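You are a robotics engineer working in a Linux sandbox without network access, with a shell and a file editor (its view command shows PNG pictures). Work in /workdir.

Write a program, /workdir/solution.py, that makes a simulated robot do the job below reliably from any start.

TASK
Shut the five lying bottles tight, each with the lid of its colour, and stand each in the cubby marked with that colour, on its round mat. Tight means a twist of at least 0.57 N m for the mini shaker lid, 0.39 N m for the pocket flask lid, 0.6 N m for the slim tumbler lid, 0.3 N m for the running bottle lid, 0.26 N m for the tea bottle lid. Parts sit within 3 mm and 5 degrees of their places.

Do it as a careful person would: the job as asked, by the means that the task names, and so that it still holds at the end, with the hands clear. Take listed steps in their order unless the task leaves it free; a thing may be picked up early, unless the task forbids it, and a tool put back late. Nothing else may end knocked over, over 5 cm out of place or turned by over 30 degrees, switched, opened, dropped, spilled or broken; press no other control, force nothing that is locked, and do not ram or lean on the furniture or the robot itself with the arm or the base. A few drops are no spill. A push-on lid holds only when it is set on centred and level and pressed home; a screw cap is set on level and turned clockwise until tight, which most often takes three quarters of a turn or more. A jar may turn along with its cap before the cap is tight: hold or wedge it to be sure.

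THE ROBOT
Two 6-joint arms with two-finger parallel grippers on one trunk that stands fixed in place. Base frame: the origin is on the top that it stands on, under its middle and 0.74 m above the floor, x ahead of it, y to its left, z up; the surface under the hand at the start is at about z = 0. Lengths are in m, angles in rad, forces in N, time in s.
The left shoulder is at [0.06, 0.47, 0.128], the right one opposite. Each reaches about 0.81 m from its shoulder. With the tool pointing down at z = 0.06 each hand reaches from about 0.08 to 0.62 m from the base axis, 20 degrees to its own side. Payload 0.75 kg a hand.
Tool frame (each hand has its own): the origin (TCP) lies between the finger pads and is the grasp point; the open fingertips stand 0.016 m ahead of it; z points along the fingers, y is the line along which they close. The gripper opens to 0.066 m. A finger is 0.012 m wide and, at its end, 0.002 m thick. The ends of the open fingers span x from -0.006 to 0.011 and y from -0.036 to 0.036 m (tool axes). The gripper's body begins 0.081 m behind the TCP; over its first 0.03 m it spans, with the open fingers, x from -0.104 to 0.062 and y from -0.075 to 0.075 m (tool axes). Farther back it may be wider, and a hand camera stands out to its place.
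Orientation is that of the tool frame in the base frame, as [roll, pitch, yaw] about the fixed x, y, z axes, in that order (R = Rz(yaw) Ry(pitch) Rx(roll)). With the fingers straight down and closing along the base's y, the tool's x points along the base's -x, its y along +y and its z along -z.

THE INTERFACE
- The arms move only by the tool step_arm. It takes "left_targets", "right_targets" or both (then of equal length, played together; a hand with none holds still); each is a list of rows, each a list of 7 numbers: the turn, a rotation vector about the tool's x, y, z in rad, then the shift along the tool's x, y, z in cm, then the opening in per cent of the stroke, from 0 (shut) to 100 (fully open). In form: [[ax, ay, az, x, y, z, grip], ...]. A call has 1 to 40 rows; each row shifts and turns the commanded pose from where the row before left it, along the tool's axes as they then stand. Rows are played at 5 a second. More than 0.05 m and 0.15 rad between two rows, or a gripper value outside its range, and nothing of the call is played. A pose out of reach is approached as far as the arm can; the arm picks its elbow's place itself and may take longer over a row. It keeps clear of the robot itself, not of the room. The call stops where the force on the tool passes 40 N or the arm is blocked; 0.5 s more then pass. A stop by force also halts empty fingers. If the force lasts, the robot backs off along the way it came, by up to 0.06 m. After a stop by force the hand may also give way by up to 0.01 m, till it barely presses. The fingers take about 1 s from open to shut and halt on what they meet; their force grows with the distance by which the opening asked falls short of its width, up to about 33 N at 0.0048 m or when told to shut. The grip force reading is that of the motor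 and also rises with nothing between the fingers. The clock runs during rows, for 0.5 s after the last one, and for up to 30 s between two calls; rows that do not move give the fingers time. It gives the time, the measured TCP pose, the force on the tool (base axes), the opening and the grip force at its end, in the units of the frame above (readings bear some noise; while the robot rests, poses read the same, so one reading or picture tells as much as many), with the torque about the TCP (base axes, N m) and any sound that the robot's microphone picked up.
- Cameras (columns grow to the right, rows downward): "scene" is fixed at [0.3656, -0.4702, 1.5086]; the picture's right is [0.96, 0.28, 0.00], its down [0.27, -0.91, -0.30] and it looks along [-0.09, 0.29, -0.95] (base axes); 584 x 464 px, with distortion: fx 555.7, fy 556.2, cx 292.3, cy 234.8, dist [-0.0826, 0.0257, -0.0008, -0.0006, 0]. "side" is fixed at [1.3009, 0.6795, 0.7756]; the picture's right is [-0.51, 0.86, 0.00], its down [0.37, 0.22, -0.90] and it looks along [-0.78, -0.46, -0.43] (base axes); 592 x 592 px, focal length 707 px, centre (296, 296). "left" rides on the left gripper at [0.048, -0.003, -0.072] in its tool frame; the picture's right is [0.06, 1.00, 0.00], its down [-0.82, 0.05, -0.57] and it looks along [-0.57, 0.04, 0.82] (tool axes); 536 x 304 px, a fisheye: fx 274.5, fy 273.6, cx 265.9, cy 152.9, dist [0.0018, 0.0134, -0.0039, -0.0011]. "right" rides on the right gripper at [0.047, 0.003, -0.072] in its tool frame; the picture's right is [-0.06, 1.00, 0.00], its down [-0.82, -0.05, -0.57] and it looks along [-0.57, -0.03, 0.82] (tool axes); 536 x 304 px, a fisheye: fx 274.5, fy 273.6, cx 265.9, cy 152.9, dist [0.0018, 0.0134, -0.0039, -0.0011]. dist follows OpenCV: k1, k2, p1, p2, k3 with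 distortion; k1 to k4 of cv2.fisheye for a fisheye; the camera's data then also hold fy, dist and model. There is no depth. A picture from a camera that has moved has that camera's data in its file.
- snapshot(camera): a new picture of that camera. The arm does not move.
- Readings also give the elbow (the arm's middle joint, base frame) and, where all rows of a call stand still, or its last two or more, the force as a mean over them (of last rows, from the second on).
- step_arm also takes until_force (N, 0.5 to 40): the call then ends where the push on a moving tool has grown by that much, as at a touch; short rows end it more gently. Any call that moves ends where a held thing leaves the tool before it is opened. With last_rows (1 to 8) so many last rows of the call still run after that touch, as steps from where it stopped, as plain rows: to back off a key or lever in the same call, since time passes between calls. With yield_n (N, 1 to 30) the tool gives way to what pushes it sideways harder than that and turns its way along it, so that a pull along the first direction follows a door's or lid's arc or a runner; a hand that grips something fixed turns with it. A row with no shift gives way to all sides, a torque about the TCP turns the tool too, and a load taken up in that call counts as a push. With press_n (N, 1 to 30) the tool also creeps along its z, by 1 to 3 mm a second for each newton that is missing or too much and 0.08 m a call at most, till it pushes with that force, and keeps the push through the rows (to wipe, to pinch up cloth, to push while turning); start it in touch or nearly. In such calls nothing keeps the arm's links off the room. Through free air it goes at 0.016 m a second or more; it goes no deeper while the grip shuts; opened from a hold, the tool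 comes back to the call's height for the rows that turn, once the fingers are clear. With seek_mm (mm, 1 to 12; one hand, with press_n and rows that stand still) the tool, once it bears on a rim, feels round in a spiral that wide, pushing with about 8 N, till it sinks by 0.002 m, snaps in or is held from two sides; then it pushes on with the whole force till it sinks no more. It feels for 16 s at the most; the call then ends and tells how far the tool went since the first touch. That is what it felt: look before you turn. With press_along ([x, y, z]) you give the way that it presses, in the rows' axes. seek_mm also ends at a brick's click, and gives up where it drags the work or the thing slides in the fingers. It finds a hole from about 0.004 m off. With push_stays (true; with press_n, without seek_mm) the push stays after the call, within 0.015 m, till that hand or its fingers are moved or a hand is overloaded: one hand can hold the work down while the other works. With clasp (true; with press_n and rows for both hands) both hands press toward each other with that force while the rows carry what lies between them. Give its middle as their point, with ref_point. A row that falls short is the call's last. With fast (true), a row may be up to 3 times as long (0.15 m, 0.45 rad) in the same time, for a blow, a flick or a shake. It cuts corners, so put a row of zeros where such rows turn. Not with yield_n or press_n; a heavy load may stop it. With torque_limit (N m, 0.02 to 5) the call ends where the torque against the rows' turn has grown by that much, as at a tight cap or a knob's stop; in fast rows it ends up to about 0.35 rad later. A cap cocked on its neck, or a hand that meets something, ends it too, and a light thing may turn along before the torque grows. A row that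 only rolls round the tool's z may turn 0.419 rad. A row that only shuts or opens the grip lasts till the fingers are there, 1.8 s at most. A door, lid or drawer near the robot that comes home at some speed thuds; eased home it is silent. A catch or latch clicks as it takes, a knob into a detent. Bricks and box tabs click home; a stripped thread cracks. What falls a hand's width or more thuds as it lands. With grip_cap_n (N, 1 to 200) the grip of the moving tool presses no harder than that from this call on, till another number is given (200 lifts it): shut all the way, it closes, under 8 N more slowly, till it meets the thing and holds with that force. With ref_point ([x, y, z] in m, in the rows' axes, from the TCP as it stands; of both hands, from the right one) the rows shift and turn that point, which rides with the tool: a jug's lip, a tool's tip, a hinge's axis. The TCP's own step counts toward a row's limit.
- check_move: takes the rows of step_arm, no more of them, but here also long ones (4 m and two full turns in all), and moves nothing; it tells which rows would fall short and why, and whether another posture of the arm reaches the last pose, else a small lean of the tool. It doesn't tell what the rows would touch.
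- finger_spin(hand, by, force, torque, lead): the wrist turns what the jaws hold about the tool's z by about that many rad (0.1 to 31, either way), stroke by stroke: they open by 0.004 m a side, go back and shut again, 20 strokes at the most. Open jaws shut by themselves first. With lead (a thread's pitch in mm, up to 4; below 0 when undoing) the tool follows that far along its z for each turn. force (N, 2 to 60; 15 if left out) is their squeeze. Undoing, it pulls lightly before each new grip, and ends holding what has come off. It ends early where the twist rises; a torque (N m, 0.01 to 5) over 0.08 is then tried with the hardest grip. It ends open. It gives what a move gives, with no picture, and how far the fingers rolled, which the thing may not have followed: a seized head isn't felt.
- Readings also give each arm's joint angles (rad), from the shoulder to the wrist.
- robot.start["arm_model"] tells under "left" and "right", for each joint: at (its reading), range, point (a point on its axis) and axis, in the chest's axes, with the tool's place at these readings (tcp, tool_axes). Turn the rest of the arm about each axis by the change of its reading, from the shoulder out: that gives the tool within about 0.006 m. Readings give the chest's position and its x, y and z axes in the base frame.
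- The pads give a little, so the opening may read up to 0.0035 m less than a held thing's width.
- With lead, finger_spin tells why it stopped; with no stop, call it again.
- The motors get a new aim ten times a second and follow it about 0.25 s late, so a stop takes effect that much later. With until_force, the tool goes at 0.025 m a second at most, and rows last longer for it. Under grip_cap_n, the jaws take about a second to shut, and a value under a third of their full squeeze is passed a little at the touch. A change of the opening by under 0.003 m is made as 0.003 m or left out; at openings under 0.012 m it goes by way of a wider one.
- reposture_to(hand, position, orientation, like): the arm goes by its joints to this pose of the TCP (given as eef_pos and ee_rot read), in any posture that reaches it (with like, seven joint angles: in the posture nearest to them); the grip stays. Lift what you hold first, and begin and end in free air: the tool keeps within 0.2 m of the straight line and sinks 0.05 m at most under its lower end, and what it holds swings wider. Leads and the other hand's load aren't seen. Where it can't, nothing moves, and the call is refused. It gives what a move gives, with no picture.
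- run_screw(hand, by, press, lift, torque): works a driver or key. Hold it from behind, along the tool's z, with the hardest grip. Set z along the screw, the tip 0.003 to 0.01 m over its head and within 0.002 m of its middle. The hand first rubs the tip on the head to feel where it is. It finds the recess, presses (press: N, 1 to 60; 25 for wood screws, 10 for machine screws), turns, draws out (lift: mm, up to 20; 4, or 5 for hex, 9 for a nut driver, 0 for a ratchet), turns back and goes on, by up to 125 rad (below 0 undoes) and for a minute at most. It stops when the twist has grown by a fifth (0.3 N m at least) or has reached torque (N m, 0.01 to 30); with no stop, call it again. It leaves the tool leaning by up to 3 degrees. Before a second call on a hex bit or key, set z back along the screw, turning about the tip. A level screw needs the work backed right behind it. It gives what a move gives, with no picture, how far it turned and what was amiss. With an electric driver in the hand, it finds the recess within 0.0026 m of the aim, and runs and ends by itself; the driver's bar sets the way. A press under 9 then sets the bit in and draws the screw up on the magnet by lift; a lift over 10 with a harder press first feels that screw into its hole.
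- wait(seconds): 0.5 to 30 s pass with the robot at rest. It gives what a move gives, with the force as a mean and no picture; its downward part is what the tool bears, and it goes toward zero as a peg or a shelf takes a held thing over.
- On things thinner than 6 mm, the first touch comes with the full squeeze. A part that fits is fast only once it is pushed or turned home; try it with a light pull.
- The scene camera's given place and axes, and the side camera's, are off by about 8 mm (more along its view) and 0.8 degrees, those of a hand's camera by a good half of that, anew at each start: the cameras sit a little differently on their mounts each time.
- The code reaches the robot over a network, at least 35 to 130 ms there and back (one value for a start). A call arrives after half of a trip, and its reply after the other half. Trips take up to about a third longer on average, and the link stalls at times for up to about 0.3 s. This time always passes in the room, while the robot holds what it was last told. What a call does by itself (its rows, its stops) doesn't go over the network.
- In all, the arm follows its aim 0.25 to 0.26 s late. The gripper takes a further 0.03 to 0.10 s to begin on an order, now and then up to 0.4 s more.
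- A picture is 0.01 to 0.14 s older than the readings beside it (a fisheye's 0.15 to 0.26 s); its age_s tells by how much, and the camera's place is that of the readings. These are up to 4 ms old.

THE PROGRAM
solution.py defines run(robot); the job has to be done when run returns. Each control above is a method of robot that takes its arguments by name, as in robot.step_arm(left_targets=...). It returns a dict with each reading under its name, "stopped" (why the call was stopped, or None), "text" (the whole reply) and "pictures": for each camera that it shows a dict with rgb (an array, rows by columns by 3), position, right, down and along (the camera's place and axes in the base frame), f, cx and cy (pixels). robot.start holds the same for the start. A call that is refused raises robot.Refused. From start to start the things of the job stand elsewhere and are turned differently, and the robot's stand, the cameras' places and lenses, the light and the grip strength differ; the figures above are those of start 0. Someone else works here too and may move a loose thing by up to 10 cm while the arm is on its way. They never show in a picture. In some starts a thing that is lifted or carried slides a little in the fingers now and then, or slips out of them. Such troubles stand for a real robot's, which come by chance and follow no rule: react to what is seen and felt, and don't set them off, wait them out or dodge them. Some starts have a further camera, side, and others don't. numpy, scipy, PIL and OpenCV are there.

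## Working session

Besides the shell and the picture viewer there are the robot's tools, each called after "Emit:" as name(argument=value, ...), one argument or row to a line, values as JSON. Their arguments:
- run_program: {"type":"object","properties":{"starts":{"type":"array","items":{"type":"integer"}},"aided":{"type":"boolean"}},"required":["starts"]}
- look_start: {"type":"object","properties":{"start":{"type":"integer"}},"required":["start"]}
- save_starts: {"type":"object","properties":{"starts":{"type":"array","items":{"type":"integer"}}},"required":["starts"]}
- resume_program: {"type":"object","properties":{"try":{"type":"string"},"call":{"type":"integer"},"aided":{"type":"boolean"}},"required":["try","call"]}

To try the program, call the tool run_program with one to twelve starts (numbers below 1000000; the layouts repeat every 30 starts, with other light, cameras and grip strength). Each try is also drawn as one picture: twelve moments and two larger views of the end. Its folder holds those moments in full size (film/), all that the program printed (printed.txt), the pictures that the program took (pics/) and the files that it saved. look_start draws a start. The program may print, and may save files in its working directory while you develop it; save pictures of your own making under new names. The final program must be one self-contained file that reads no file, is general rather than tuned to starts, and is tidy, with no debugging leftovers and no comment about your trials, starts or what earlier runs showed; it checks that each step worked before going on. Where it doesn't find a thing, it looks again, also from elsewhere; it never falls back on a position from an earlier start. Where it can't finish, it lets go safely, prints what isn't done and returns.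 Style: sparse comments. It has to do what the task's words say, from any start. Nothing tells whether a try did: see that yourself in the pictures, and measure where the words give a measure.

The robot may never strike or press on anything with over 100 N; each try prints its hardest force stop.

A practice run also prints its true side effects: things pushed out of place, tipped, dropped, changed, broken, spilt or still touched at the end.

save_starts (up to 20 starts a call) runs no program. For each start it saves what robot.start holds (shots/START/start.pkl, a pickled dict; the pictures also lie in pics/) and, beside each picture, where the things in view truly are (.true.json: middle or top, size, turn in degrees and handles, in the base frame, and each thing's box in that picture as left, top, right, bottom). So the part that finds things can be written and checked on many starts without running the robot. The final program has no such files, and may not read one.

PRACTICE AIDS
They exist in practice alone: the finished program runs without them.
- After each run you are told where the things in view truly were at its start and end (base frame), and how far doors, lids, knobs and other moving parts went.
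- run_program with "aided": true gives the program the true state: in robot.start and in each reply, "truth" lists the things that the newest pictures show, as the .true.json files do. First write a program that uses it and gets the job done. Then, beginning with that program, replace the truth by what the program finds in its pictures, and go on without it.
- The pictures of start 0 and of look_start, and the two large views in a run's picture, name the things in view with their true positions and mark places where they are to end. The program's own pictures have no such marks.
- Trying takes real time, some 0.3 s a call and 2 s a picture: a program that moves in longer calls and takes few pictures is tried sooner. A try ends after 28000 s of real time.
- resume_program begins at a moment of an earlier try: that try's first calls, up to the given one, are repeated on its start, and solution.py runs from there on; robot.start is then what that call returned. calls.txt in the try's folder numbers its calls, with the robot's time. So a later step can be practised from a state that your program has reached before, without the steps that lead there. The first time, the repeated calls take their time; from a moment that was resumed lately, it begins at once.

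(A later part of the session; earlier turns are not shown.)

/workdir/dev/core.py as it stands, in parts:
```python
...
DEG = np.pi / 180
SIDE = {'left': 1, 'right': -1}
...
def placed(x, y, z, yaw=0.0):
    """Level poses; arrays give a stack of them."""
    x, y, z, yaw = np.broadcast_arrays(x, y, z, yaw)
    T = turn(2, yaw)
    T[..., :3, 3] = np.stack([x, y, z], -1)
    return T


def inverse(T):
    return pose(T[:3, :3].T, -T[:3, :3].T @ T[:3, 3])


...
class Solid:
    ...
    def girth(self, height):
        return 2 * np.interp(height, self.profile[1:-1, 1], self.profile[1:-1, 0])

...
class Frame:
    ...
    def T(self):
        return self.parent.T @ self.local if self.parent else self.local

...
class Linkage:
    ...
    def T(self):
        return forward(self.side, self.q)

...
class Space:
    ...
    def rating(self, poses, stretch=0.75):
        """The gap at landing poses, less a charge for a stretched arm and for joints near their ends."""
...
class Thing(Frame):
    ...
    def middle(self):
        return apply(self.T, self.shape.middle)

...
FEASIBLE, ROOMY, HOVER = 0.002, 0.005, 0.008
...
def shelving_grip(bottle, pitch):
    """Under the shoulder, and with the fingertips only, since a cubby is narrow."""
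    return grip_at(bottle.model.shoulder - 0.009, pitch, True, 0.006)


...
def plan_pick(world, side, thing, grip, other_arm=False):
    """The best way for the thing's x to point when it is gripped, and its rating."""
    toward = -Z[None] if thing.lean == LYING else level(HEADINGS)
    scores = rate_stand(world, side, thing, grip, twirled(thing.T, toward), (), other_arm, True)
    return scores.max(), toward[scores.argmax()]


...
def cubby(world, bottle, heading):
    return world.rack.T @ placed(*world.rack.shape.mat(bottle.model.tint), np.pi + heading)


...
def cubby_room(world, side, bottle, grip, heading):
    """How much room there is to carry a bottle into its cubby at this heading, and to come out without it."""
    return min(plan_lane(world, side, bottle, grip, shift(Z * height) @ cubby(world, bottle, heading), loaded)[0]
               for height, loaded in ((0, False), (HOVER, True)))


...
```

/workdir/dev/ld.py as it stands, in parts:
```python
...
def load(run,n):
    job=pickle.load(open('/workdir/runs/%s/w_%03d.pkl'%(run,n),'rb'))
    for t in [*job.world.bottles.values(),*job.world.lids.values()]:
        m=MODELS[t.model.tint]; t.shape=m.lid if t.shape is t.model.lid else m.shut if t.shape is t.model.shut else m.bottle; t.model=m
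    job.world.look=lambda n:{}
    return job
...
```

```bash
cd /workdir; cat src/60_task.py
```

```text
# ---------------------------------------------------------------- the steps of the job

def parked(side):
    return aim([0.27, 0.55 * SIDE[side], 0.3], 0, 90 * DEG)


def lookouts(side, tour):
    """Poses from which a hand's camera sees its half of the table, a little different on each tour."""
    s = SIDE[side]
    elsewhere = shift([0, (0, 0.07, -0.03)[tour % 3] * s, 0])
    return [elsewhere @ aim([0.38, 0.37 * s, 0.24], 0, 105 * DEG),
            elsewhere @ aim([0.38, 0.12 * s, 0.25], -60 * s * DEG, 90 * DEG, -1.2 * s),
            elsewhere @ aim([0.37, 0.2 * s, 0.24], -145 * s * DEG, 30 * DEG, np.pi)]


class Job:
    PATIENCE = 5  # setbacks in a row without progress

    def __init__(self, robot):
        self.world, self.troubles = World(robot), (Trouble, robot.Refused)
        self.arms, self.bottles, self.lids = self.world.arms, self.world.bottles, self.world.lids
        self.fixed = [name for name in self.world.cameras if name not in SIDE]
        self.tours, self.slipping = 0, []

    def attempt(self, step, *arguments):
        try:
            step(*arguments)
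            return True
        except self.troubles as trouble:
            print('Setback:', trouble)
            return False

    # ------------------------------------------------------------ looking

    def park(self, *arms):
        for arm in arms:
            if apart(arm.T, parked(arm.side))[0] > 0.06:
                arm.travel(parked(arm.side))

    def scan(self, name):
        world = self.world
        world.snapshot(name)
        if world.rack.shape.order or world.find_rack(name):
            world.study(name)
            for tint, bottle in self.bottles.items():
                if bottle.capped and not bottle.tight and world.find(name, self.lids[tint]):
                    bottle.shape, bottle.turned = bottle.model.bottle, 0

    def survey(self):
        world = self.world
        for name in self.fixed:
            if not world.rack.shape.order:
                world.find_rack(name)
        self.park(*self.arms.values())
        for name in self.fixed:
            if name == self.fixed[0] or not all(thing.found for thing in world.wanted):
                self.scan(name)
        for arm in self.arms.values():
            for T in lookouts(arm.side, self.tours):
                if self.attempt(arm.travel, T):
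                    self.scan(arm.side)
            self.park(arm)
        self.tours += 1
        if not world.rack.shape.order:
            raise Trouble('the cubbies are not in sight')
        for bottle in self.bottles.values():
            if bottle.tight and not bottle.found:  # a cubby hides it from all but a look from straight ahead
                bottle.rest_at(cubby(world, bottle, 0), 0.005)

    def sees(self, arm, thing):
        """Looks through a hand's camera; false if the thing should show in it and does not."""
        for _ in range(2):
            seen = self.world.look(arm.side).get(thing)
            weight = 1.1 if thing.parent else 0.5
            if thing.found and (not seen or seen.support > max(weight * seen.against, 0.15 * seen.count - 5)):
                return True
        thing.found = bool(thing.parent)
        return False

    def watch(self, arm, thing):
        if not self.sees(arm, thing):
            raise Trouble('the %s is not where it should be' % thing.name)

    # ------------------------------------------------------------ taking and setting down

    def squeeze(self, arm, thing, height):
        arm.grip(0)
        if not -0.006 < arm.width - thing.shape.girth(height) < 0.003:
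            raise Trouble('the %s hand did not get hold of the %s' % (arm.side, thing.name))

    def close_on(self, arm, thing, grip, toward):
        """Shuts the fingers on a thing that lies between them."""
        T = twirled(thing.T, toward) @ grip
        if apart(arm.T, T)[0] > 0.035:
            raise Trouble('the %s is not between the fingers' % thing.name)
        arm.settle(T)
        self.squeeze(arm, thing, grip[2, 3])
        self.attach(arm, thing, grip, toward)

    def attach(self, arm, thing, grip, toward):
        T = inverse(arm.T) @ twirled(thing.T, toward)
        centred = apply(T, Z * grip[2, 3])
        T = shift(centred * [1, 0, 1]) @ pose(rotation(-T[1, 2] * np.cross(T[:3, 2], Y)), 0) @ shift(-centred) @ T
        thing.put(T, [0.3 * DEG, 0.8 * DEG, 0.3 * DEG, 0.0012, 0.0003, 0.0012], arm.tool, np.zeros(3))
        arm.load = thing

    def release(self, arm, width=OPEN, sigma=0.003):
        self.world.come_to_rest(arm.load, sigma)
        arm.load = None
        arm.grip(width)

    def approach(self, arm, thing, grip, toward):
        """Brings the open fingers round a thing by sight; false if it turns out to have been moved."""
        planned = thing.T

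        def stays():
            return (self.sees(arm, thing) and angle_between(thing.T[:3, 2], planned[:3, 2]) < 0.2
                    and np.linalg.norm(thing.middle - apply(planned, thing.shape.middle)) < 0.02)

        def short_by(distance):
            return twirled(thing.T, toward) @ grip @ shift(-Z * distance)

        clear = 0.045 if thing.is_lid or abs(grip[2, 2]) > 0.99 else 0.06
        arm.travel(short_by(clear), 0.015)
        if not stays():
            return False
        arm.glide(short_by(clear - 0.012))
        if not stays():
            return False
        arm.settle(short_by(clear - 0.015), 0.002)
        arm.glide(short_by(0), 0.04)
        if stays():
            return True
        arm.glide(arm.T @ shift(-Z * clear))
        return False

    def pick(self, arm, thing, grip):
        """Takes a thing and lifts it; if it slips as it rises, it is put back and taken again."""
        for retry in range(4):
            for name in self.fixed:
                if not thing.found:
                    self.world.look(name)
            score, toward = plan_pick(self.world, arm.side, thing, grip, True)
            if score < 0 or not thing.found:
                break
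            if self.approach(arm, thing, grip, toward):
                self.close_on(arm, thing, grip, toward)
                start = arm.T
                arm.glide(shift(Z * 0.025) @ start)
                self.watch(arm, thing)
                if not thing.slipped(grip, 0.005 * (1 + retry)):
                    return
                self.lower(arm, start)
                self.release(arm)
                arm.glide(arm.T @ shift(-Z * 0.045))
        raise Trouble('the %s hand cannot take the %s' % (arm.side, thing.name))

    def lower(self, arm, T):
        """Lowers the hand toward the pose T, step by step, till its load is borne."""
        now = (arm.T - T)[2, 3]
        for height in [*np.arange(0.005, now - 0.006, 0.004)[::-1], *np.arange(-0.002, -0.015, -0.003)]:
            arm.glide(shift(Z * height) @ T, 0.03)
            before, now = now, (arm.T - T)[2, 3]
            if now > height + 0.0015 and (height < 0 or now > before - 0.001):
                return
        raise Trouble('the %s meets nothing to stand on' % arm.load.name)

    def stand(self, arm, T):
        """Carries the load to the upright pose T and lets go of it there."""
        thing = arm.load
        arm.travel(shift(Z * 0.025) @ T @ inverse(thing.local), 0.015)
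        self.watch(arm, thing)
        arm.settle(shift(Z * 0.025) @ T @ inverse(thing.local), 0.005)
        self.lower(arm, T @ inverse(thing.local))
        self.release(arm)

    def move(self, thing, side, grip):
        arm = self.arms[side]
        thing.moves += 1
        self.park(self.arms[OTHER[side]])
        self.pick(arm, thing, grip)
        self.put_aside(arm)

    def put_aside(self, arm):
        thing = arm.load
        value, T = plan_spot(self.world, arm.side, thing, inverse(thing.local), True)
        if value < 0:
            raise Trouble('no place for the %s' % thing.name)
        self.stand(arm, T)
        back = -0.05 * arm.T[:3, 2]
        arm.glide(shift([*back[:2], abs(back[2])]) @ arm.T)
        self.watch(arm, thing)

    # ------------------------------------------------------------ shutting a bottle

    def shut(self, bottle, side, grip, station):
        holder, screwer, lid = self.arms[side], self.arms[OTHER[side]], self.lids[bottle.model.tint]
        if bottle.capped:
            self.park(screwer)
        else:
            self.park(holder)
            self.pick(screwer, lid, crown_grip(lid))
            screwer.travel(self.waiting_pose(screwer), 0.015)
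        self.pick(holder, bottle, grip)
        self.stand(holder, station)
        self.hold(holder, bottle, grip)
        if bottle.capped:
            screwer.travel(self.crown(bottle, SWEEP[0], 0.035), 0.01)
            self.watch(screwer, bottle)
            screwer.settle(self.crown(bottle, SWEEP[0], 0.03), 0.002)
        else:
            self.set_on(screwer, bottle, lid)
        self.screw(screwer, bottle, grip)
        screwer.glide(shift(Z * 0.035) @ screwer.T)
        self.release(holder)
        holder.glide(holder.T @ shift(-Z * 0.055))
        self.watch(holder, bottle)

    def hold(self, arm, bottle, grip):
        """Grips the standing bottle a little deep, where the fingers resist a twist best."""
        self.watch(arm, bottle)
        self.close_on(arm, bottle, grip @ shift(Z * 0.004), arm.T[:3, 2])

    def waiting_pose(self, arm):
        poses = placed(*grid([0.34, 0.38, 0.42], np.array([0.18, 0.24, 0.3]) * SIDE[arm.side]), 0.19) @ grip_at(0, 90)
        return poses[arm.space().rating(poses).argmax()]

    def crown(self, bottle, heading, above=0.0):
        return twirled(bottle.T, level(heading)) @ shift(Z * above) @ crown_grip(bottle)

    def set_on(self, arm, bottle, lid):
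        """Sets the held lid on the bottle's neck."""
        heading, mouth = 20 * DEG * SIDE[arm.side], bottle.shape.height

        def over(height, aside=0.0):
            return twirled(bottle.T, level(heading)) @ shift([0, aside, mouth + height]) @ inverse(lid.local)

        def sunk():
            return lid.T[2, 3] - min(bottle.T[2, 3], 0.002) < mouth - 0.0055

        for _ in range(3):
            arm.travel(over(0.014, 0.04 * SIDE[arm.side]), 0.01)
            self.watch(arm, bottle)
            arm.glide(over(0.008))
            for _ in range(2):
                self.watch(arm, lid)
                arm.settle(over(0.005))
            arm.glide(over(-0.009), 0.02)
            if not sunk():
                arm.glide(shift(-Z * 0.003) @ arm.T, 0.02)
            if not sunk():
                arm.play([], 2, press_n=6, seek_mm=5)
            if sunk():
                self.world.centre(lid, bottle, mouth, [0, 1])
                arm.load, bottle.shape, lid.found = None, bottle.model.shut, False
                return
            arm.settle(over(0.016), 0.004)
            lid.unsettle(0.003)
            bottle.unsettle(0.001)
        raise Trouble('the %s does not go onto the neck' % lid.name)

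    def take_crown(self, arm, bottle):
        """Takes the lid afresh, at the start of a stroke."""
        above = max(0, bottle.model.travel - bottle.model.lead * bottle.turned) - 0.002
        arm.grip(OPEN)
        arm.settle(self.crown(bottle, arm.heading, above), 0.003)
        arm.roll(arm.heading - SWEEP[0], 0.35)
        arm.settle(self.crown(bottle, SWEEP[0], above), 0.002)
        height = crown_grip(bottle)[2, 3]
        self.squeeze(arm, bottle, height)
        self.world.centre(arm.tool, bottle, height, [1])

    def stroke(self, arm, bottle, end, **options):
        start = arm.heading
        stopped = arm.roll(start - end, 0.13, bottle.model.lead, **options)
        bottle.turned += start - arm.heading
        bottle.loosen(np.r_[0, 0, 0, 0.001 * Z])  # it may have rolled in between the holder's fingers
        self.world.centre(arm.tool, bottle, crown_grip(bottle)[2, 3], [0, 1])
        return stopped

    def tighten(self, arm, holder, twist):
        """Bears down on the lid and turns it slowly; tells whether it took the twist, or else turned freely."""
        bottle, width, force = holder.load, holder.width, 30 * twist * Z
        arm.push(-force)
        reached = arm.roll(0.3, 0.02, torque_limit=twist)
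        loose = not reached and arm.twist < 0.33
        if reached:
            arm.roll(0.07, 0.015)  # a stop makes the wrist spring back, so end on a forward twist
        else:
            arm.push(force)
        bottle.rest = shift(Z * (holder.width - width) / Fingers.TAPER) @ bottle.rest  # it rolls in between the fingers
        arm.grip(OPEN)
        return reached, loose

    def screw(self, arm, bottle, grip):
        """Turns the lid clockwise, stroke by stroke, till it takes its twist with a margin."""
        holder, margins, snug = self.arms[OTHER[arm.side]], [1.2, 1.17, 1.13, 1.1, 1.07, 1.04], False
        for _ in range(16):
            self.take_crown(arm, bottle)
            if not snug:
                snug = self.stroke(arm, bottle, SWEEP[-1], torque_limit=0.15)
                if snug and bottle.turned < 4:  # too early to be tight: it has caught
                    self.stroke(arm, bottle, SWEEP[0])
                    snug = False
                continue
            reached, loose = self.tighten(arm, holder, margins[0] * bottle.model.twist)
            if loose:
                snug = False
            elif reached or len(margins) == 1:
                bottle.tight = True
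                self.slipping += [bottle] * (not reached)
                return
            else:
                margins.pop(0)
                self.release(holder)
                self.hold(holder, bottle, grip)
        raise Trouble('the %s lid does not get tight' % bottle.model.name)

    # ------------------------------------------------------------ standing a bottle in its cubby

    def slide(self, arm, place, grip, way, start, end):
        poses = lane(place, grip, way, np.linspace(start, end, 9))
        path = solve_joints(arm.side, poses)
        if not followable(path):
            raise Trouble('the %s arm cannot follow the way to the cubby' % arm.side)
        if end < start:
            arm.settle(poses[0], 0.002)
        arm.follow(path, 0.04)
        if apart(arm.T, poses[-1])[0] > 0.014:
            raise Trouble('the %s hand is held back on the way to the cubby' % arm.side)

    def carry_in(self, arm, heading):
        bottle, grip = arm.load, inverse(arm.load.local)

        def hover():
            return shift(Z * HOVER) @ cubby(self.world, bottle, heading)

        room, way = plan_lane(self.world, arm.side, bottle, grip, hover(), True)
        if room < -0.004:
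            raise Trouble('the way to the %s cubby is not free' % bottle.model.tint)
        arm.travel(lane(hover(), grip, way, np.ones(1))[0], 0.012)
        for start, end in ((1, 0.8), (0.8, 0.4), (0.4, 0)):
            self.watch(arm, bottle)
            if bottle.slipped(grip):
                raise Trouble('the %s has slipped in the fingers' % bottle.name)
            self.slide(arm, hover(), inverse(bottle.local), way, start, end)

    def seat(self, arm, heading, bias):
        """Lowers the load onto its mat, and again if it strays on the way down."""
        bottle, stray = arm.load, np.zeros(3)
        for retry in range(9):
            if retry:
                arm.settle(shift(Z * 0.008) @ arm.T, 0.003)
            bottle.unsettle(0.0007)
            self.watch(arm, bottle)
            aimed = shift(-bias - stray) @ cubby(self.world, bottle, heading)
            arm.settle(shift(Z * 0.006) @ aimed @ inverse(bottle.local), 0.0015)
            self.lower(arm, aimed @ inverse(bottle.local))
            miss = off_mat(self.world, bottle) + bias
            if np.linalg.norm(miss) < 0.001 + 0.00015 * retry:
                return
            stray += miss / 5

    def take_up(self, arm, bottle, grip, heading):
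        """Shuts the fingers right where they are, since open they may touch a wall."""
        self.squeeze(arm, bottle, grip[2, 3])
        self.attach(arm, bottle, grip, cubby(self.world, bottle, heading)[:3, 0])
        arm.settle(shift(Z * 0.008) @ arm.T, 0.004)

    def put_on_mat(self, arm, grip, heading):
        """Lets go of the load on its mat, and takes it up again while it turns out to stand off the middle."""
        bottle, bias = arm.load, np.zeros(3)
        for retry in range(6):
            if retry:
                self.take_up(arm, bottle, grip, heading)
            self.seat(arm, heading, bias)
            self.release(arm, release_width(bottle, grip))
            self.watch(arm, bottle)
            miss = off_mat(self.world, bottle)
            if np.linalg.norm(miss) < 0.0012 + 0.00015 * retry:
                return
            bias = (bias + miss / 2).clip(-0.003, 0.003)

    def shelve(self, bottle, side, grip, heading):
        world, arm = self.world, self.arms[side]

        def place():
            return twirled(bottle.T, cubby(world, bottle, heading)[:3, 0])

        def reach(*shares):
            for start, end in zip(shares, shares[1:]):
                self.slide(arm, place(), grip, way, start, end)
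                self.watch(arm, bottle)

        self.park(self.arms[OTHER[side]])
        if world.floor(bottle.middle):
            way = plan_lane(world, side, bottle, grip, place(), False)[1]
            arm.travel(lane(place(), grip, way, np.ones(1))[0], 0.012)
            arm.grip(release_width(bottle, grip))
            self.watch(arm, bottle)
            reach(1, 0.6)
        else:
            self.pick(arm, bottle, grip)
            heading = max(heading + np.array([0, -1, 1, -2, 2]) * DEG,
                          key=lambda h: min(FEASIBLE, cubby_room(world, side, bottle, inverse(bottle.local), h)))
            self.carry_in(arm, heading)
        for retry in itertools.count():
            if arm.load:
                self.put_on_mat(arm, grip, heading)
                way = plan_lane(world, side, bottle, grip, place(), False)[1]
                reach(0, 0.6)
            tolerance = min(0.0018 + 0.0003 * (retry + bottle.setbacks), 0.0024)
            if np.linalg.norm(off_mat(world, bottle)) < tolerance or retry == 3:
                break
            reach(0.6, 0.35, 0.03)
            self.take_up(arm, bottle, grip, heading)
        reach(0.6, 1)
        arm.grip(OPEN)
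        bottle.shelved = bottle.lean == UPRIGHT and np.linalg.norm(off_mat(world, bottle)) < 0.0025
        if not bottle.shelved:
            raise Trouble('the %s is off its mat' % bottle.name)

    # ------------------------------------------------------------ choosing what to do

    def direct_step(self):
        """The shelving or shutting that is best done next, and how much room it has."""
        world = self.world
        pending = [bottle for bottle in self.bottles.values() if bottle.found and not bottle.shelved]
        pending = [bottle for bottle in pending if bottle.setbacks <= 1 + min(b.setbacks for b in pending)]
        for bottle in sorted(pending, key=lambda b: abs(b.middle[1])):
            if bottle.tight and bottle.lean == UPRIGHT:
                score, plan = plan_shelving(world, bottle)
                if score > FEASIBLE:
                    return np.inf, self.shelve, plan
        ready = [b for b in pending if not b.tight and (b.capped or self.lids[b.model.tint].found)]
        score, plan = max((plan_shutting(world, bottle) for bottle in ready), default=(-1, None),
                          key=lambda p: (p[0] > ROOMY and porch_free(world, p[1][0]), p[0]))
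        return score, self.shut, plan

    def room_after(self, thing, spot):
        """How much room the next direct step would have with a thing moved to a spot."""
        saved, state = self.world.belief.copy(), dict(vars(thing))
        thing.rest_at(spot, 0)
        score = self.direct_step()[0]
        self.world.belief.restore(saved)
        vars(thing).update(state)
        return score

    def next_step(self):
        world = self.world
        world.look(self.fixed[0])
        for world.nudge in (0.0, 0.016):
            score, step, plan = self.direct_step()
            movable = [t for t in world.things if not t.shelved and t.moves < 4 and not world.floor(t.middle)]
            for thing in movable if score < np.inf else ():
                if thing.tight and (thing.lean != UPRIGHT or abs(thing.middle[1]) < 0.3):
                    value, move, _ = plan_moving(world, thing)
                    if value > 0:
                        return self.move, move
            if score > ROOMY:
                return step, plan
            clearing = []
            for thing in sorted(movable, key=lambda t: 0.2 * t.moves + abs(t.middle[1])):
                value, move, spot = plan_moving(world, thing)
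                if value > 0 and self.room_after(thing, spot) > max(score, FEASIBLE) + 0.002:
                    return self.move, move
                if value > 0 and not thing.moves:
                    clearing.append(move)
            if score > FEASIBLE:
                return step, plan
            if clearing and (world.nudge or abs(clearing[0][0].middle[1]) < 0.25):
                return self.move, clearing[0]
        raise Trouble('nothing more is in sight and within reach')

    # ------------------------------------------------------------ getting over a setback

    def free_hand(self, arm):
        """Lets go of what stands by itself, notes a drop, and backs off."""
        if arm.load:
            arm.grip(0)
            if arm.width < 0.02:
                self.release(arm, 0, 0.012)
            elif self.world.borne(arm.load):
                self.release(arm, arm.width + 0.008)
        elif arm.width > 0.02 and not arm.opening:
            arm.grip(arm.width + 0.012)
        arm.withdraw()

    def put_down_here(self, arm):
        """Lowers the load straight down till it is borne, and lets go."""
        spheres = arm.load.shape.spheres()
        height = (apply(arm.load.T, spheres[:, :3])[:, 2] - spheres[:, 3]).min() - self.world.floor(arm.load.middle)
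        self.attempt(lambda: arm.glide(shift(-Z * (height + 0.004)) @ arm.T, 0.03, until_force=15))
        self.release(arm, OPEN, 0.012)
        arm.withdraw()

    def let_go(self):
        """Sets down whatever is still held and takes both hands out of the way."""
        for arm in sorted(self.arms.values(), key=lambda arm: -arm.T[2, 3]):
            self.attempt(self.free_hand, arm)
        for arm in sorted(self.arms.values(), key=lambda arm: 1 + arm.load.is_lid if arm.load else 0):
            for step in (self.put_aside, self.put_aside, self.put_down_here):
                if arm.load and not self.attempt(step, arm):
                    self.attempt(self.free_hand, arm)
            if not self.attempt(self.park, arm):
                self.attempt(arm.withdraw)
            if not arm.load and arm.opening < 100:
                self.attempt(arm.grip, OPEN)

    def work(self):
        self.survey()
        while not all(bottle.shelved for bottle in self.bottles.values()):
            step, (thing, *plan) = self.next_step()
            try:
                step(thing, *plan)
            except self.troubles:
                thing.setbacks += 1
                raise
            thing.setbacks = 0

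    def progress(self):
        return sum(bottle.capped + bottle.tight + int(bottle.shelved) for bottle in self.bottles.values())


def run(robot):
    job, best, setbacks = Job(robot), 0, 0
    while setbacks < job.PATIENCE and not job.attempt(job.work):
        setbacks = 1 if job.progress() > best else setbacks + 1
        best = max(best, job.progress())
        job.let_go()
    job.let_go()
    for bottle in job.bottles.values():
        if not bottle.tight:
            print('Not done: the %s is not shut tight.' % bottle.name)
        if bottle in job.slipping:
            print('Not sure: the %s slipped in the fingers before its lid took the full twist.' % bottle.name)
        if not bottle.shelved:
            print('Not done: the %s is not on its mat.' % bottle.name)
```

```bash
cd /workdir/dev; cat w7.py; cat w5.py; cat ../src/40_motion.py
```

```text
from ld import *
import glob,re
from multiprocessing import Pool
def one(d):
    run=d.split('/')[-1]; out=[]
    for l in open(d+'/debug.txt'):
        p=l.split()
        if len(p)>3 and p[1]=='STEP' and p[2]=='shelve':
            job=load(run,int(p[0])-1); w=job.world; b=next(b for t,b in w.bottles.items() if t[:2]==p[3][:2])
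            s,plan=plan_shelving(w,b)
            if not plan: out.append('%s NONE'%p[3][:2]); continue
            _,side,g,h=plan
            out.append('%s%s p%.0f h%.0f r%.1f k%.1f%s'%(p[3][:2],side[0],np.arcsin(-g[2,2])/DEG,h/DEG,1000*cubby_room(w,side,b,g,h),1000*plan_pick(w,side,b,g)[0],'!'*int(s<=FEASIBLE)))
    return run[-5:]+' '+' | '.join(sorted(out))
if __name__=='__main__':
    for r in Pool(2).map(one,sorted(sum((glob.glob('/workdir/runs/'+p) for p in sys.argv[1].split(',')),[])),1): print(r)
from ld import *
job=load('033_start60002',173); w=job.world
for rx,ry in ((.2135,0),(.2135,.05),(.1635,0)):
  w.rack.put(shift([rx,ry,0]),np.zeros(6))
  for tint,b in w.bottles.items():
    for t in [*w.bottles.values(),*w.lids.values()]: t.found=False
    b.shape=b.model.shut; b.rest_at(cubby(w,b,0),0)
    s,(_,side,g,h)=plan_shelving(w,b)
    sp=w.space(side,[b],release_width(b,g))
    print(rx,ry,tint,side,'%.1f pitch %.0f head %.0f'%(s*1000,np.arcsin(-g[2,2])/DEG,h/DEG),why(sp,cubby(w,b,h)@g))
b=w.bottles['orange']; w.rack.put(shift([.2135,0,0]),np.zeros(6))
for d in ((0,.005),(0,-.005),(-.005,0),(.005,0),(-.008,.008),(0,.015)):
    for t in [*w.bottles.values(),*w.lids.values()]: t.found=False
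    b.rest_at(shift([*d,0])@cubby(w,b,0),0); s,p=plan_shelving(w,b)
    if p: _,side,g,h=p; print(d,side,'%.1f pitch %.0f head %.0f'%(s*1000,np.arcsin(-g[2,2])/DEG,h/DEG),why(w.space(side,[b],release_width(b,g)),twirled(b.T,cubby(w,b,h)[:3,0])@g))
    else: print(d,None)
# ---------------------------------------------------------------- clearance and routes

class Trouble(Exception):
    """A step did not go as it should."""


def arm_cover():
    """Spheres round the left arm's links, in mm: link, x, y, z, radius, and the way they slide as the fingers open."""
    rows = []
    for s in (1, -1):
        rows += [(1, 60, 22 * s, 300, 34, 0), (1, 25, 20 * s, 295, 31, 0)]
        rows += [(2, 0, (28 - 22 * t) * s, 200 * t, 23, 0) for t in np.linspace(0.2, 1, 5)]
        rows += [(3, 3, 10 * s, z, 26, 0) for z in (235, 268, 300)] + [(3, 8 * s, -31, z, 16, 0) for z in (212, 230)]
        rows += [(5, x, y * s, -92, 20, 0) for x in (-12, 8) for y in (20, 57)]
        rows += [(5, -97, 10 * s, -111, 17, 0), (5, -75, 10 * s, -119, 16, 0)]
        rows += [(5, x, y * s, z, r, s) for x, y, z, r in (
            (4, 0, 12, 4.5), (4, 2, 3, 6), (2, 4.5, -10, 8), (-7, 10, -27, 9), (9, 10, -27, 9),
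            (-14, 13, -48, 12), (12, 13, -48, 12), (0, 16, -66, 17))]
        rows += [(5, min(14 - z / 3, 27), min(1.3 - 0.47 * z, 19) * s, z, 6, s) for z in range(-14, -51, -6)]
    rows += [(1, 0, 0, z, 30, 0) for z in range(130, 280, 24)]
    rows += [(4, 0, 0, 35, 32, 0), (5, 0, 0, -140, 30, 0), (5, -8, 0, -105, 33, 0), (5, -48, 0, -118, 16, 0),
             (5, 50, 0, -80, 14, 0), (5, 30, 0, -82, 16, 0)]
    rows = np.array(rows)
    return rows[:, 0].astype(int), rows[:, 1:4] / 1000, rows[:, 4] / 1000, rows[:, 5]


COVER_LINK, COVER_AT, COVER_RADIUS, COVER_SLIDE = arm_cover()


def arm_spheres(side, q, width):
    F = link_frames(side, q)[..., COVER_LINK, :3, :]
    at = (COVER_AT + np.outer(COVER_SLIDE, Y) * width / 2) * [1, SIDE[side], 1]
    return np.einsum('...ij,...j->...i', F[..., :3], at) + F[..., 3], COVER_RADIUS


class Space:
    """How far one arm and its load stay from the table, the rack, the things and the other arm."""
    SPAN, SLACK = 0.67, 0.004  # the fingertips are slimmer than their spheres

    def __init__(self, side, width, rack, things, other=None, load=None):
        self.side, self.width, self.other, self.berth = side, width, other, 0.0
        self.rack, self.things = (inverse(rack.T), rack.shape), [(inverse(T), *rest) for T, *rest in things]
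        self.load = np.zeros((0, 4))
        if load:
            T, shape = load
            self.load = np.c_[apply(T, shape.spheres()[:, :3]), shape.spheres()[:, 3]]

    def gap(self, postures, landing=False):
        """At a landing the fingers and the load are meant to come near the table or the cubby's floor."""
        postures = np.asarray(postures)
        gaps = np.full(postures.shape[:-1], -1.0)
        valid = ((postures > LOW) & (postures < HIGH)).all(-1)
        q = postures[valid]
        if len(q):
            gaps[valid] = np.concatenate([self.measure(q[k:k + 300], landing) for k in range(0, len(q), 300)])
        return gaps

    def measure(self, q, landing):
        centres, radii = arm_spheres(self.side, q, self.width)
        centres = np.concatenate([centres, apply(forward(self.side, q), self.load[:, :3])], 1)
        radii, carried = np.r_[radii, self.load[:, 3]], np.ones(len(self.load), bool)
        fingers = landing & np.r_[COVER_SLIDE != 0, ~carried]
        raised = centres + Z * 0.03 * (landing & np.r_[COVER_SLIDE != 0, carried] & (centres[..., 2] < 0.06))[..., None]
        near = [raised[..., 2], self.SPAN - np.abs(centres[..., 1]), self.rack[1].distance(apply(self.rack[0], raised))]
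        near += [shape.distance(apply(T, centres)) + give * fingers - self.berth for T, shape, give in self.things]
        foot = np.linalg.norm(centres[..., :2] - shoulder(self.side)[:2], axis=-1) - 0.12
        near.append(np.where(np.r_[COVER_LINK > 2, carried], foot, 1))
        if self.other:
            near.append((cdist(centres.reshape(-1, 3), self.other[0]) - self.other[1]).min(1).reshape(len(q), -1))
        return (np.min(near, 0) - radii).min(1)

    def rating(self, poses, stretch=0.75):
        """The gap at landing poses, less a charge for a stretched arm and for joints near their ends."""
        q = solve_joints(self.side, poses)
        spare = np.minimum(q - LOW, HIGH - q).min(-1)
        charge = 0.25 * (stretch - q[..., 2]).clip(0) ** 2 + 0.1 * (0.12 - spare).clip(0)
        gap = self.gap(q, True)
        return np.minimum(gap, 0.02 + 0.05 * (gap - 0.02)) - np.nan_to_num(charge)


def fill(corners, step=0.03):
    """Postures along the straight joint-space legs between corners."""
    legs = [np.linspace(a, b, 1 + max(1, int(np.ceil((np.abs(b - a) * REACH).max() / step / REACH[0]))))[1:]
            for a, b in zip(corners, corners[1:])]
    return np.vstack([corners[:1]] + legs)


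REACH = np.array([0.55, 0.55, 0.45, 0.25, 0.25, 0.12])  # about how far a radian of each joint moves the hand


def route(space, start, goal, margin=0.025, keep_low=False):
    """A short way between two postures, bent by two random corners where the straight one is not clear."""
    if not followable(np.array([goal, goal])):
        raise Trouble('out of the reach of the %s arm' % space.side)
    ends = space.gap([start, goal])
    rng = np.random.default_rng(0)
    best, least = None, np.inf
    spread = np.array([1, 1, 1, 1.5, 1.2, 1.5])
    corners = np.array([start + (goal - start) / 3, goal + (start - goal) / 3])

    def cost(pair):
        path = fill([start, *pair, goal], 0.04)
        run = np.r_[0, np.cumsum(np.linalg.norm(np.diff(path, axis=0) * REACH, axis=1))]
        wanted = np.minimum(margin, np.minimum(ends[0] + 0.25 * run, ends[1] + 0.25 * (run[-1] - run)) - 0.002)
        short = (wanted - space.gap(path)).clip(0)
        height = forward(space.side, path)[:, 2, 3].mean() * 3 * keep_low
        return run[-1] + height + 30 * short.max() + 5 * short.mean() * len(path) ** 0.5, short.max(), path

    for attempt in range(700):
        scale = rng.choice([0.05, 0.12, 0.3, 0.6])
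        pair = corners + (attempt > 0) * scale * spread * rng.normal(size=(2, 6)) * (rng.random((2, 6)) < 0.5)
        if attempt % 10 == 1:
            pair = np.array([start, goal]) + rng.random() * np.array([0, -0.5, -0.1, 0, 0, 0])
        pair = pair.clip(LOW + 0.02, HIGH - 0.02)
        value, short, path = cost(pair)
        if value < least:
            corners, least, best = pair, value, (short, path)
        if best[0] == 0 and (attempt >= 120 or attempt == 0 and not keep_low):
            break
    if best[0] > margin / 2:
        raise Trouble('no clear way for the %s arm' % space.side)
    return best[1]


def straight(side, A, B):
    distance, angle = apart(A, B)
    shares = np.linspace(0, 1, 2 + int(max(distance / 0.008, angle / 0.04)))
    return solve_joints(side, np.array([between(A, B, share) for share in shares]))


def followable(path):
    return bool(((path > LOW) & (path < HIGH)).all() and np.abs(np.diff(path, axis=0)).max() < 0.4)


# ---------------------------------------------------------------- moving an arm

def yielding(side, q):
    """How far each joint trails its aim through friction, and how far it droops under the arm's weight."""
    weight = np.linalg.norm(link_frames(side, q)[[2, 4, 5], :2, 3] - shoulder(side)[:2], axis=1) @ [7.2, 9.3, 4]
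    return np.array([4, 0.5 + 1.35 * weight, 5.5, 3, 2, 4.5]) / 1000, np.array([0, 3.8 * weight, 0, 0, 0, 0]) / 1000


class Arm:
    FINEST = np.array([0.7, 1.2, 1.5, 2, 2, 3]) / 1000
    STIFFNESS = np.array([43, 265, 227, 78, 37, 10.4])  # of the joints, in N m a radian

    def __init__(self, world, side):
        self.world, self.side = world, side
        self.linkage = Linkage(world.belief, side, world.reading)
        self.tool = Frame(world.belief, np.eye(4), [0, 0, 0, 0.0003, 0.0003, 0.0015], self.linkage, Fingers(self.width))
        self.flank, self.opening, self.load = np.zeros(6), 100, None

    @property
    def width(self):
        return self.world.reading[self.side + '_width']

    @property
    def twist(self):
        """The torque against a clockwise roll."""
        return -self.T[:3, 2] @ self.world.reading[self.side + '_ft_torque']

    @property
    def T(self):
        return self.tool.T

    @property
    def q(self):
        return solve_joints(self.side, self.T)

    @property
    def heading(self):
        """Where the side of a downward hand that has no camera points."""
        return bearing(-self.T[:3, 0])

    def spheres(self):
        return arm_spheres(self.side, self.q, self.width)

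    def space(self):
        load = self.load and (self.load.local, self.load.shape)
        return self.world.space(self.side, [self.load], self.width, load, True)

    def to_read(self, postures):
        """What the joints read when the fingers truly are where these postures put them."""
        return solve_joints(self.side, forward(self.side, postures) @ inverse(self.tool.local)) - self.linkage.error

    def call(self, control, passed=(), **arguments):
        reading = self.world.reading = getattr(self.world.robot, control)(**arguments)
        self.linkage.advance([*passed, read_joints(reading, self.side)])
        other = self.world.arms[OTHER[self.side]]
        other.linkage.advance([read_joints(reading, other.side)])
        return reading

    def row(self, step):
        return np.r_[rotvec(step[:3, :3]), 100 * step[:3, 3], self.opening].round(6).tolist()

    def play(self, postures, rest=1, opening=None, **options):
        """Runs the joints through postures, aiming past them by their friction; gives the reason of a stop.
        Before the fingers take a new opening the aim is eased, lest the arm creep on."""
        q, flank, aims = self.linkage.read, self.flank, []
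        for posture in [q, *postures]:
            flank = np.clip(flank + (posture - q) / self.FINEST, -1, 1)
            friction, droop = yielding(self.side, posture)
            aims.append(posture + flank * friction - droop)
            q = posture
        if opening is not None:
            aims.append(q - droop)
        poses = forward(self.side, np.array(aims))
        rows = [self.row(inverse(A) @ B) for A, B in zip(poses, poses[1:])]
        self.opening = self.opening if opening is None else opening
        rows += [self.row(np.eye(4))] * rest
        stopped = self.call('step_arm', postures[:-1], **{self.side + '_targets': rows}, **options)['stopped']
        aimed = self.linkage.read if stopped or 'press_n' in options else aims[-1]
        self.flank = np.clip((aimed + droop - self.linkage.read) / friction, -1, 1)
        return stopped

    def follow(self, path, speed, **options):
        """Runs along a path of true postures, easing in and out."""
        path = self.to_read(path)
        path += np.linspace(1, 0, len(path))[:, None] * (self.linkage.read - path[0])
        poses = forward(self.side, path)
        moves = np.array([apart(A, B) for A, B in zip(poses, poses[1:])])
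        ticks = np.max([moves[:, 0] / (speed / 5), moves[:, 1] / 0.085, np.abs(np.diff(path, axis=0)).max(1) / 0.13], 0)
        clock = np.r_[0, np.cumsum(ticks + 1e-6)]
        count = int(np.ceil(clock[-1] + 1.5))
        pace = np.minimum(1, np.minimum(np.arange(count) + 1, count - np.arange(count)) / 2.5)
        when = np.cumsum(pace) / pace.sum() * clock[-1]
        postures = np.array([np.interp(when, clock, joint) for joint in path.T]).T
        for part in np.array_split(postures, 1 + count // 39):
            stopped = self.play(part, **options)
            if stopped:
                raise Trouble('the %s arm was stopped: %s' % (self.side, stopped))

    def glide(self, T, speed=0.06, **options):
        path = straight(self.side, self.T, T)
        if not followable(path):
            raise Trouble('the %s arm cannot go straight there' % self.side)
        self.follow(path, speed, **options)

    def travel(self, T, margin=0.025):
        path = route(self.space(), self.q, solve_joints(self.side, T), margin, bool(self.load))
        self.follow(path, 0.13 if self.load else 0.17)

    def withdraw(self):
        """Backs straight out of a tight place, by the way that leaves the most room."""
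        back, lengths = -self.T[:3, 2], np.arange(0, 0.1, 0.01)
        flat = back * [1, 1, 0]
        ways = unit(np.array([back, flat, flat + 0.2 * Z, back + Z, Z]))
        poses = placed(*(ways.T[..., None] * lengths)) @ self.T
        gaps = self.space().gap(solve_joints(self.side, poses))
        merit = 3 * np.minimum.accumulate(gaps, 1) + gaps.clip(max=0.02) - 0.02 * lengths
        way, length = np.unravel_index(merit.argmax(), merit.shape)
        if length:
            self.glide(poses[way, length], 0.04)

    def settle(self, T, within=0.001):
        """Nudges the arm till the tool is at T."""
        for _ in range(5):
            start = self.T
            distance, angle = apart(start, T)
            if distance < within and angle < 8 * within:
                return
            self.glide(T)
            pushed = np.linalg.norm(self.world.reading[self.side + '_contact_force'][:2]) > 20
            stuck = pushed and apart(start, self.T)[0] < 0.0018
            if np.linalg.norm((self.T - T)[:2, 3]) > (0.0045 if stuck else 0.011):
                raise Trouble('the %s hand is held back' % self.side)
            if stuck:
                return

    def grip(self, width):
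        self.play([], opening=min(100.0, 100 * float(width) / OPEN))

    def push(self, force):
        """Shifts the joints' aims so that the hand, held where it is, adds this force."""
        q = self.linkage.read
        T = forward(self.side, q)
        torques = force @ (about(T[:3, 3]) @ joint_screws(self.side, q))[3:]
        step = inverse(T) @ forward(self.side, q + torques / self.STIFFNESS / 3)
        self.call('step_arm', **{self.side + '_targets': [self.row(step)] * 3})

    def roll(self, angle, step, lead=0.0, **options):
        """Turns the wrist clockwise by steps, sinking by lead for each radian; gives the reason of a stop."""
        angles = np.linspace(0, angle, 2 + int(abs(angle) / step))[1:]
        postures = solve_joints(self.side, forward(self.side, self.linkage.read) @ placed(0, 0, lead * angles, angles))
        if not followable(np.vstack([self.linkage.read, postures])):
            raise Trouble('the %s wrist cannot turn that far' % self.side)
        return self.play(postures, **options)
```

```bash
cd /workdir/dev; cat > w8.py <<'EOF'
from ld import *
import glob,re
d,tag=sys.argv[1],sys.argv[2]
for l in open('/workdir/runs/'+d+'/debug.txt'):
    p=l.split()
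    if len(p)>3 and p[1]=='STEP' and p[2]=='shelve' and p[3][:2]==tag:
        job=load(d,int(p[0])-1); w=job.world; b=next(b for t,b in w.bottles.items() if t[:2]==tag)
        print(l.strip()[:100], 'nudge',w.nudge, b.middle.round(3), w.rack.T[:3,3].round(3))
        print([(t.name,t.middle.round(2).tolist()) for t in w.things if not t.shelved])
        headings=np.arange(-12,13,1)*DEG
        for side in SIDE:
          for pitch in np.arange(14,35,2):
            grip=shelving_grip(b,pitch)
            places=placed(*np.array([0*Z,HOVER*Z]).T[...,None])@cubby(w,b,headings)
            space=w.space(side,[b],b.shape.girth(grip[2,3]),(inverse(grip),b.shape))
            sc=space.rating(places@grip).min(0)
            if sc.max()>-0.005:
                k=sc.argmax()
                print(side,pitch,'end %.1f h %.0f'%(sc.max()*1e3,headings[k]/DEG),'pick %.1f'%(plan_pick(w,side,b,grip)[0]*1e3),'room %.1f'%(1e3*cubby_room(w,side,b,grip,headings[k])))
EOF
OMP_NUM_THREADS=1 python3 w8.py 036_start62010 bl; OMP_NUM_THREADS=1 python3 w7.py '036_*'
```

```text
102 STEP shelve blS r 215.7 nudge 0.0 [ 0.36 -0.03  0.09] [ 0.21  0.05 -0.  ]
[('mini shaker', [0.36, -0.4, 0.03]), ('pocket flask', [0.36, -0.03, 0.09]), ('slim tumbler', [0.41, -0.16, 0.03]), ('running bottle', [0.33, 0.48, 0.03]), ('tea bottle', [0.37, -0.26, 0.03]), ('mini shaker lid', [0.35, 0.06, 0.01]), ('slim tumbler lid', [0.33, 0.16, 0.01]), ('running bottle lid', [0.45, 0.05, 0.02]), ('tea bottle lid', [0.38, 0.26, 0.01])]
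right 14 end 7.3 h -3 pick -4.4 room -11.4
right 16 end 8.5 h -1 pick -4.8 room -13.8
right 18 end 9.1 h 0 pick -0.7 room -13.1
right 20 end 9.1 h 0 pick 3.7 room -11.6
right 22 end 9.1 h 0 pick 8.3 room -9.1
right 24 end 8.9 h 0 pick 13.1 room -6.9
right 26 end 6.1 h 0 pick 18.3 room -5.6
right 28 end 3.2 h 0 pick 20.2 room -3.3
right 30 end 0.2 h 0 pick 20.4 room -2.6
right 32 end -2.9 h 0 pick 20.7 room -2.9
185 STEP shelve blS r 374.5 nudge 0.0 [ 0.47 -0.54  0.09] [ 0.21  0.05 -0.  ]
[('mini shaker', [0.36, -0.4, 0.03]), ('pocket flask', [0.47, -0.54, 0.09]), ('slim tumbler', [0.41, -0.16, 0.03]), ('running bottle', [0.33, 0.48, 0.03]), ('tea bottle', [0.37, -0.26, 0.03]), ('mini shaker lid', [0.35, 0.06, 0.01]), ('slim tumbler lid', [0.33, 0.16, 0.01]), ('running bottle lid', [0.45, 0.05, 0.02]), ('tea bottle lid', [0.38, 0.26, 0.01])]
right 14 end 7.3 h -3 pick 21.1 room -11.4
right 16 end 8.7 h 0 pick 21.4 room -13.5
right 18 end 9.1 h 0 pick 21.4 room -12.8
right 20 end 9.1 h 0 pick 21.5 room -11.6
right 22 end 9.1 h 0 pick 21.6 room -9.1
right 24 end 8.9 h 0 pick 21.7 room -7.1
right 26 end 6.1 h 0 pick 22.6 room -5.4
right 28 end 3.2 h 0 pick 22.9 room -3.2
right 30 end 0.2 h 0 pick 23.1 room -2.3
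right 32 end -2.9 h 0 pick 23.4 room -2.9
60029 blr p24 h-1 r7.7 k20.7 | crl p24 h0 r5.5 k20.5 | grr p24 h0 r6.6 k21.8 | orr p28 h-5 r2.7 k21.4 | pil p24 h0 r5.3 k21.7
61043 blr p22 h0 r9.1 k22.0 | crl p22 h0 r5.5 k20.7 | grr p24 h0 r6.6 k21.6 | orl p26 h6 r2.6 k21.9 | pil p24 h0 r5.3 k21.8
62010 blr p30 h-1 r-0.9 k23.1 | blr p30 h-1 r-1.1 k20.4 | crl p24 h0 r5.5 k21.1 | grr p24 h0 r6.6 k21.8 | orl p26 h4 r3.9 k21.1 | pil p24 h0 r5.3 k21.2
62014 blr p18 h1 r0.8 k20.1 | crl p24 h0 r5.5 k20.8 | grr p24 h0 r6.6 k21.8 | orl p26 h4 r4.0 k20.7 | pil p24 h0 r5.3 k21.1
62016 blr p22 h0 r9.1 k22.1 | crl p30 h-1 r4.4 k22.0 | grr p24 h0 r6.6 k21.8 | orl p14 h6 r0.1 k20.7 | pil p24 h0 r5.3 k21.8
62017 blr p22 h0 r9.1 k22.1 | crl p24 h0 r5.5 k21.2 | grr p24 h0 r6.6 k21.8 | orr p24 h0 r6.5 k20.7 | pil p24 h0 r5.3 k21.8
62019 blr p22 h0 r9.1 k21.4 | crl p22 h0 r5.5 k20.9 | grr p18 h-1 r1.9 k21.1 | orl p26 h3 r4.6 k20.9 | pil p24 h0 r5.3 k21.3
62021 blr p22 h0 r9.1 k14.9 | crl p24 h0 r5.5 k21.1 | grr p24 h0 r6.6 k21.8 | orl p28 h4 r2.8 k20.9 | pil p24 h0 r5.3 k21.0
62025 blr p28 h1 r-0.2 k22.1 | crl p24 h0 r5.5 k21.2 | grr p24 h0 r6.6 k21.8 | orr p24 h-1 r6.2 k21.7 | pil p24 h0 r5.3 k21.8
62027 blr p24 h0 r8.9 k17.9 | crl p24 h0 r5.5 k21.2 | grr p24 h0 r6.6 k21.6 | orl p26 h3 r4.6 k21.0 | pil p24 h0 r5.3 k20.7
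62031 blr p22 h0 r9.1 k21.4 | crl p24 h0 r5.5 k21.0 | grr p24 h0 r6.6 k21.8 | orl p26 h3 r4.6 k20.9 | pil p24 h0 r5.3 k20.6
62036 blr p22 h0 r9.1 k20.0 | crl p24 h0 r5.5 k21.2 | grr p24 h0 r6.6 k21.4 | orl p26 h3 r4.0 k20.9 | pil p24 h0 r5.3 k20.8
```

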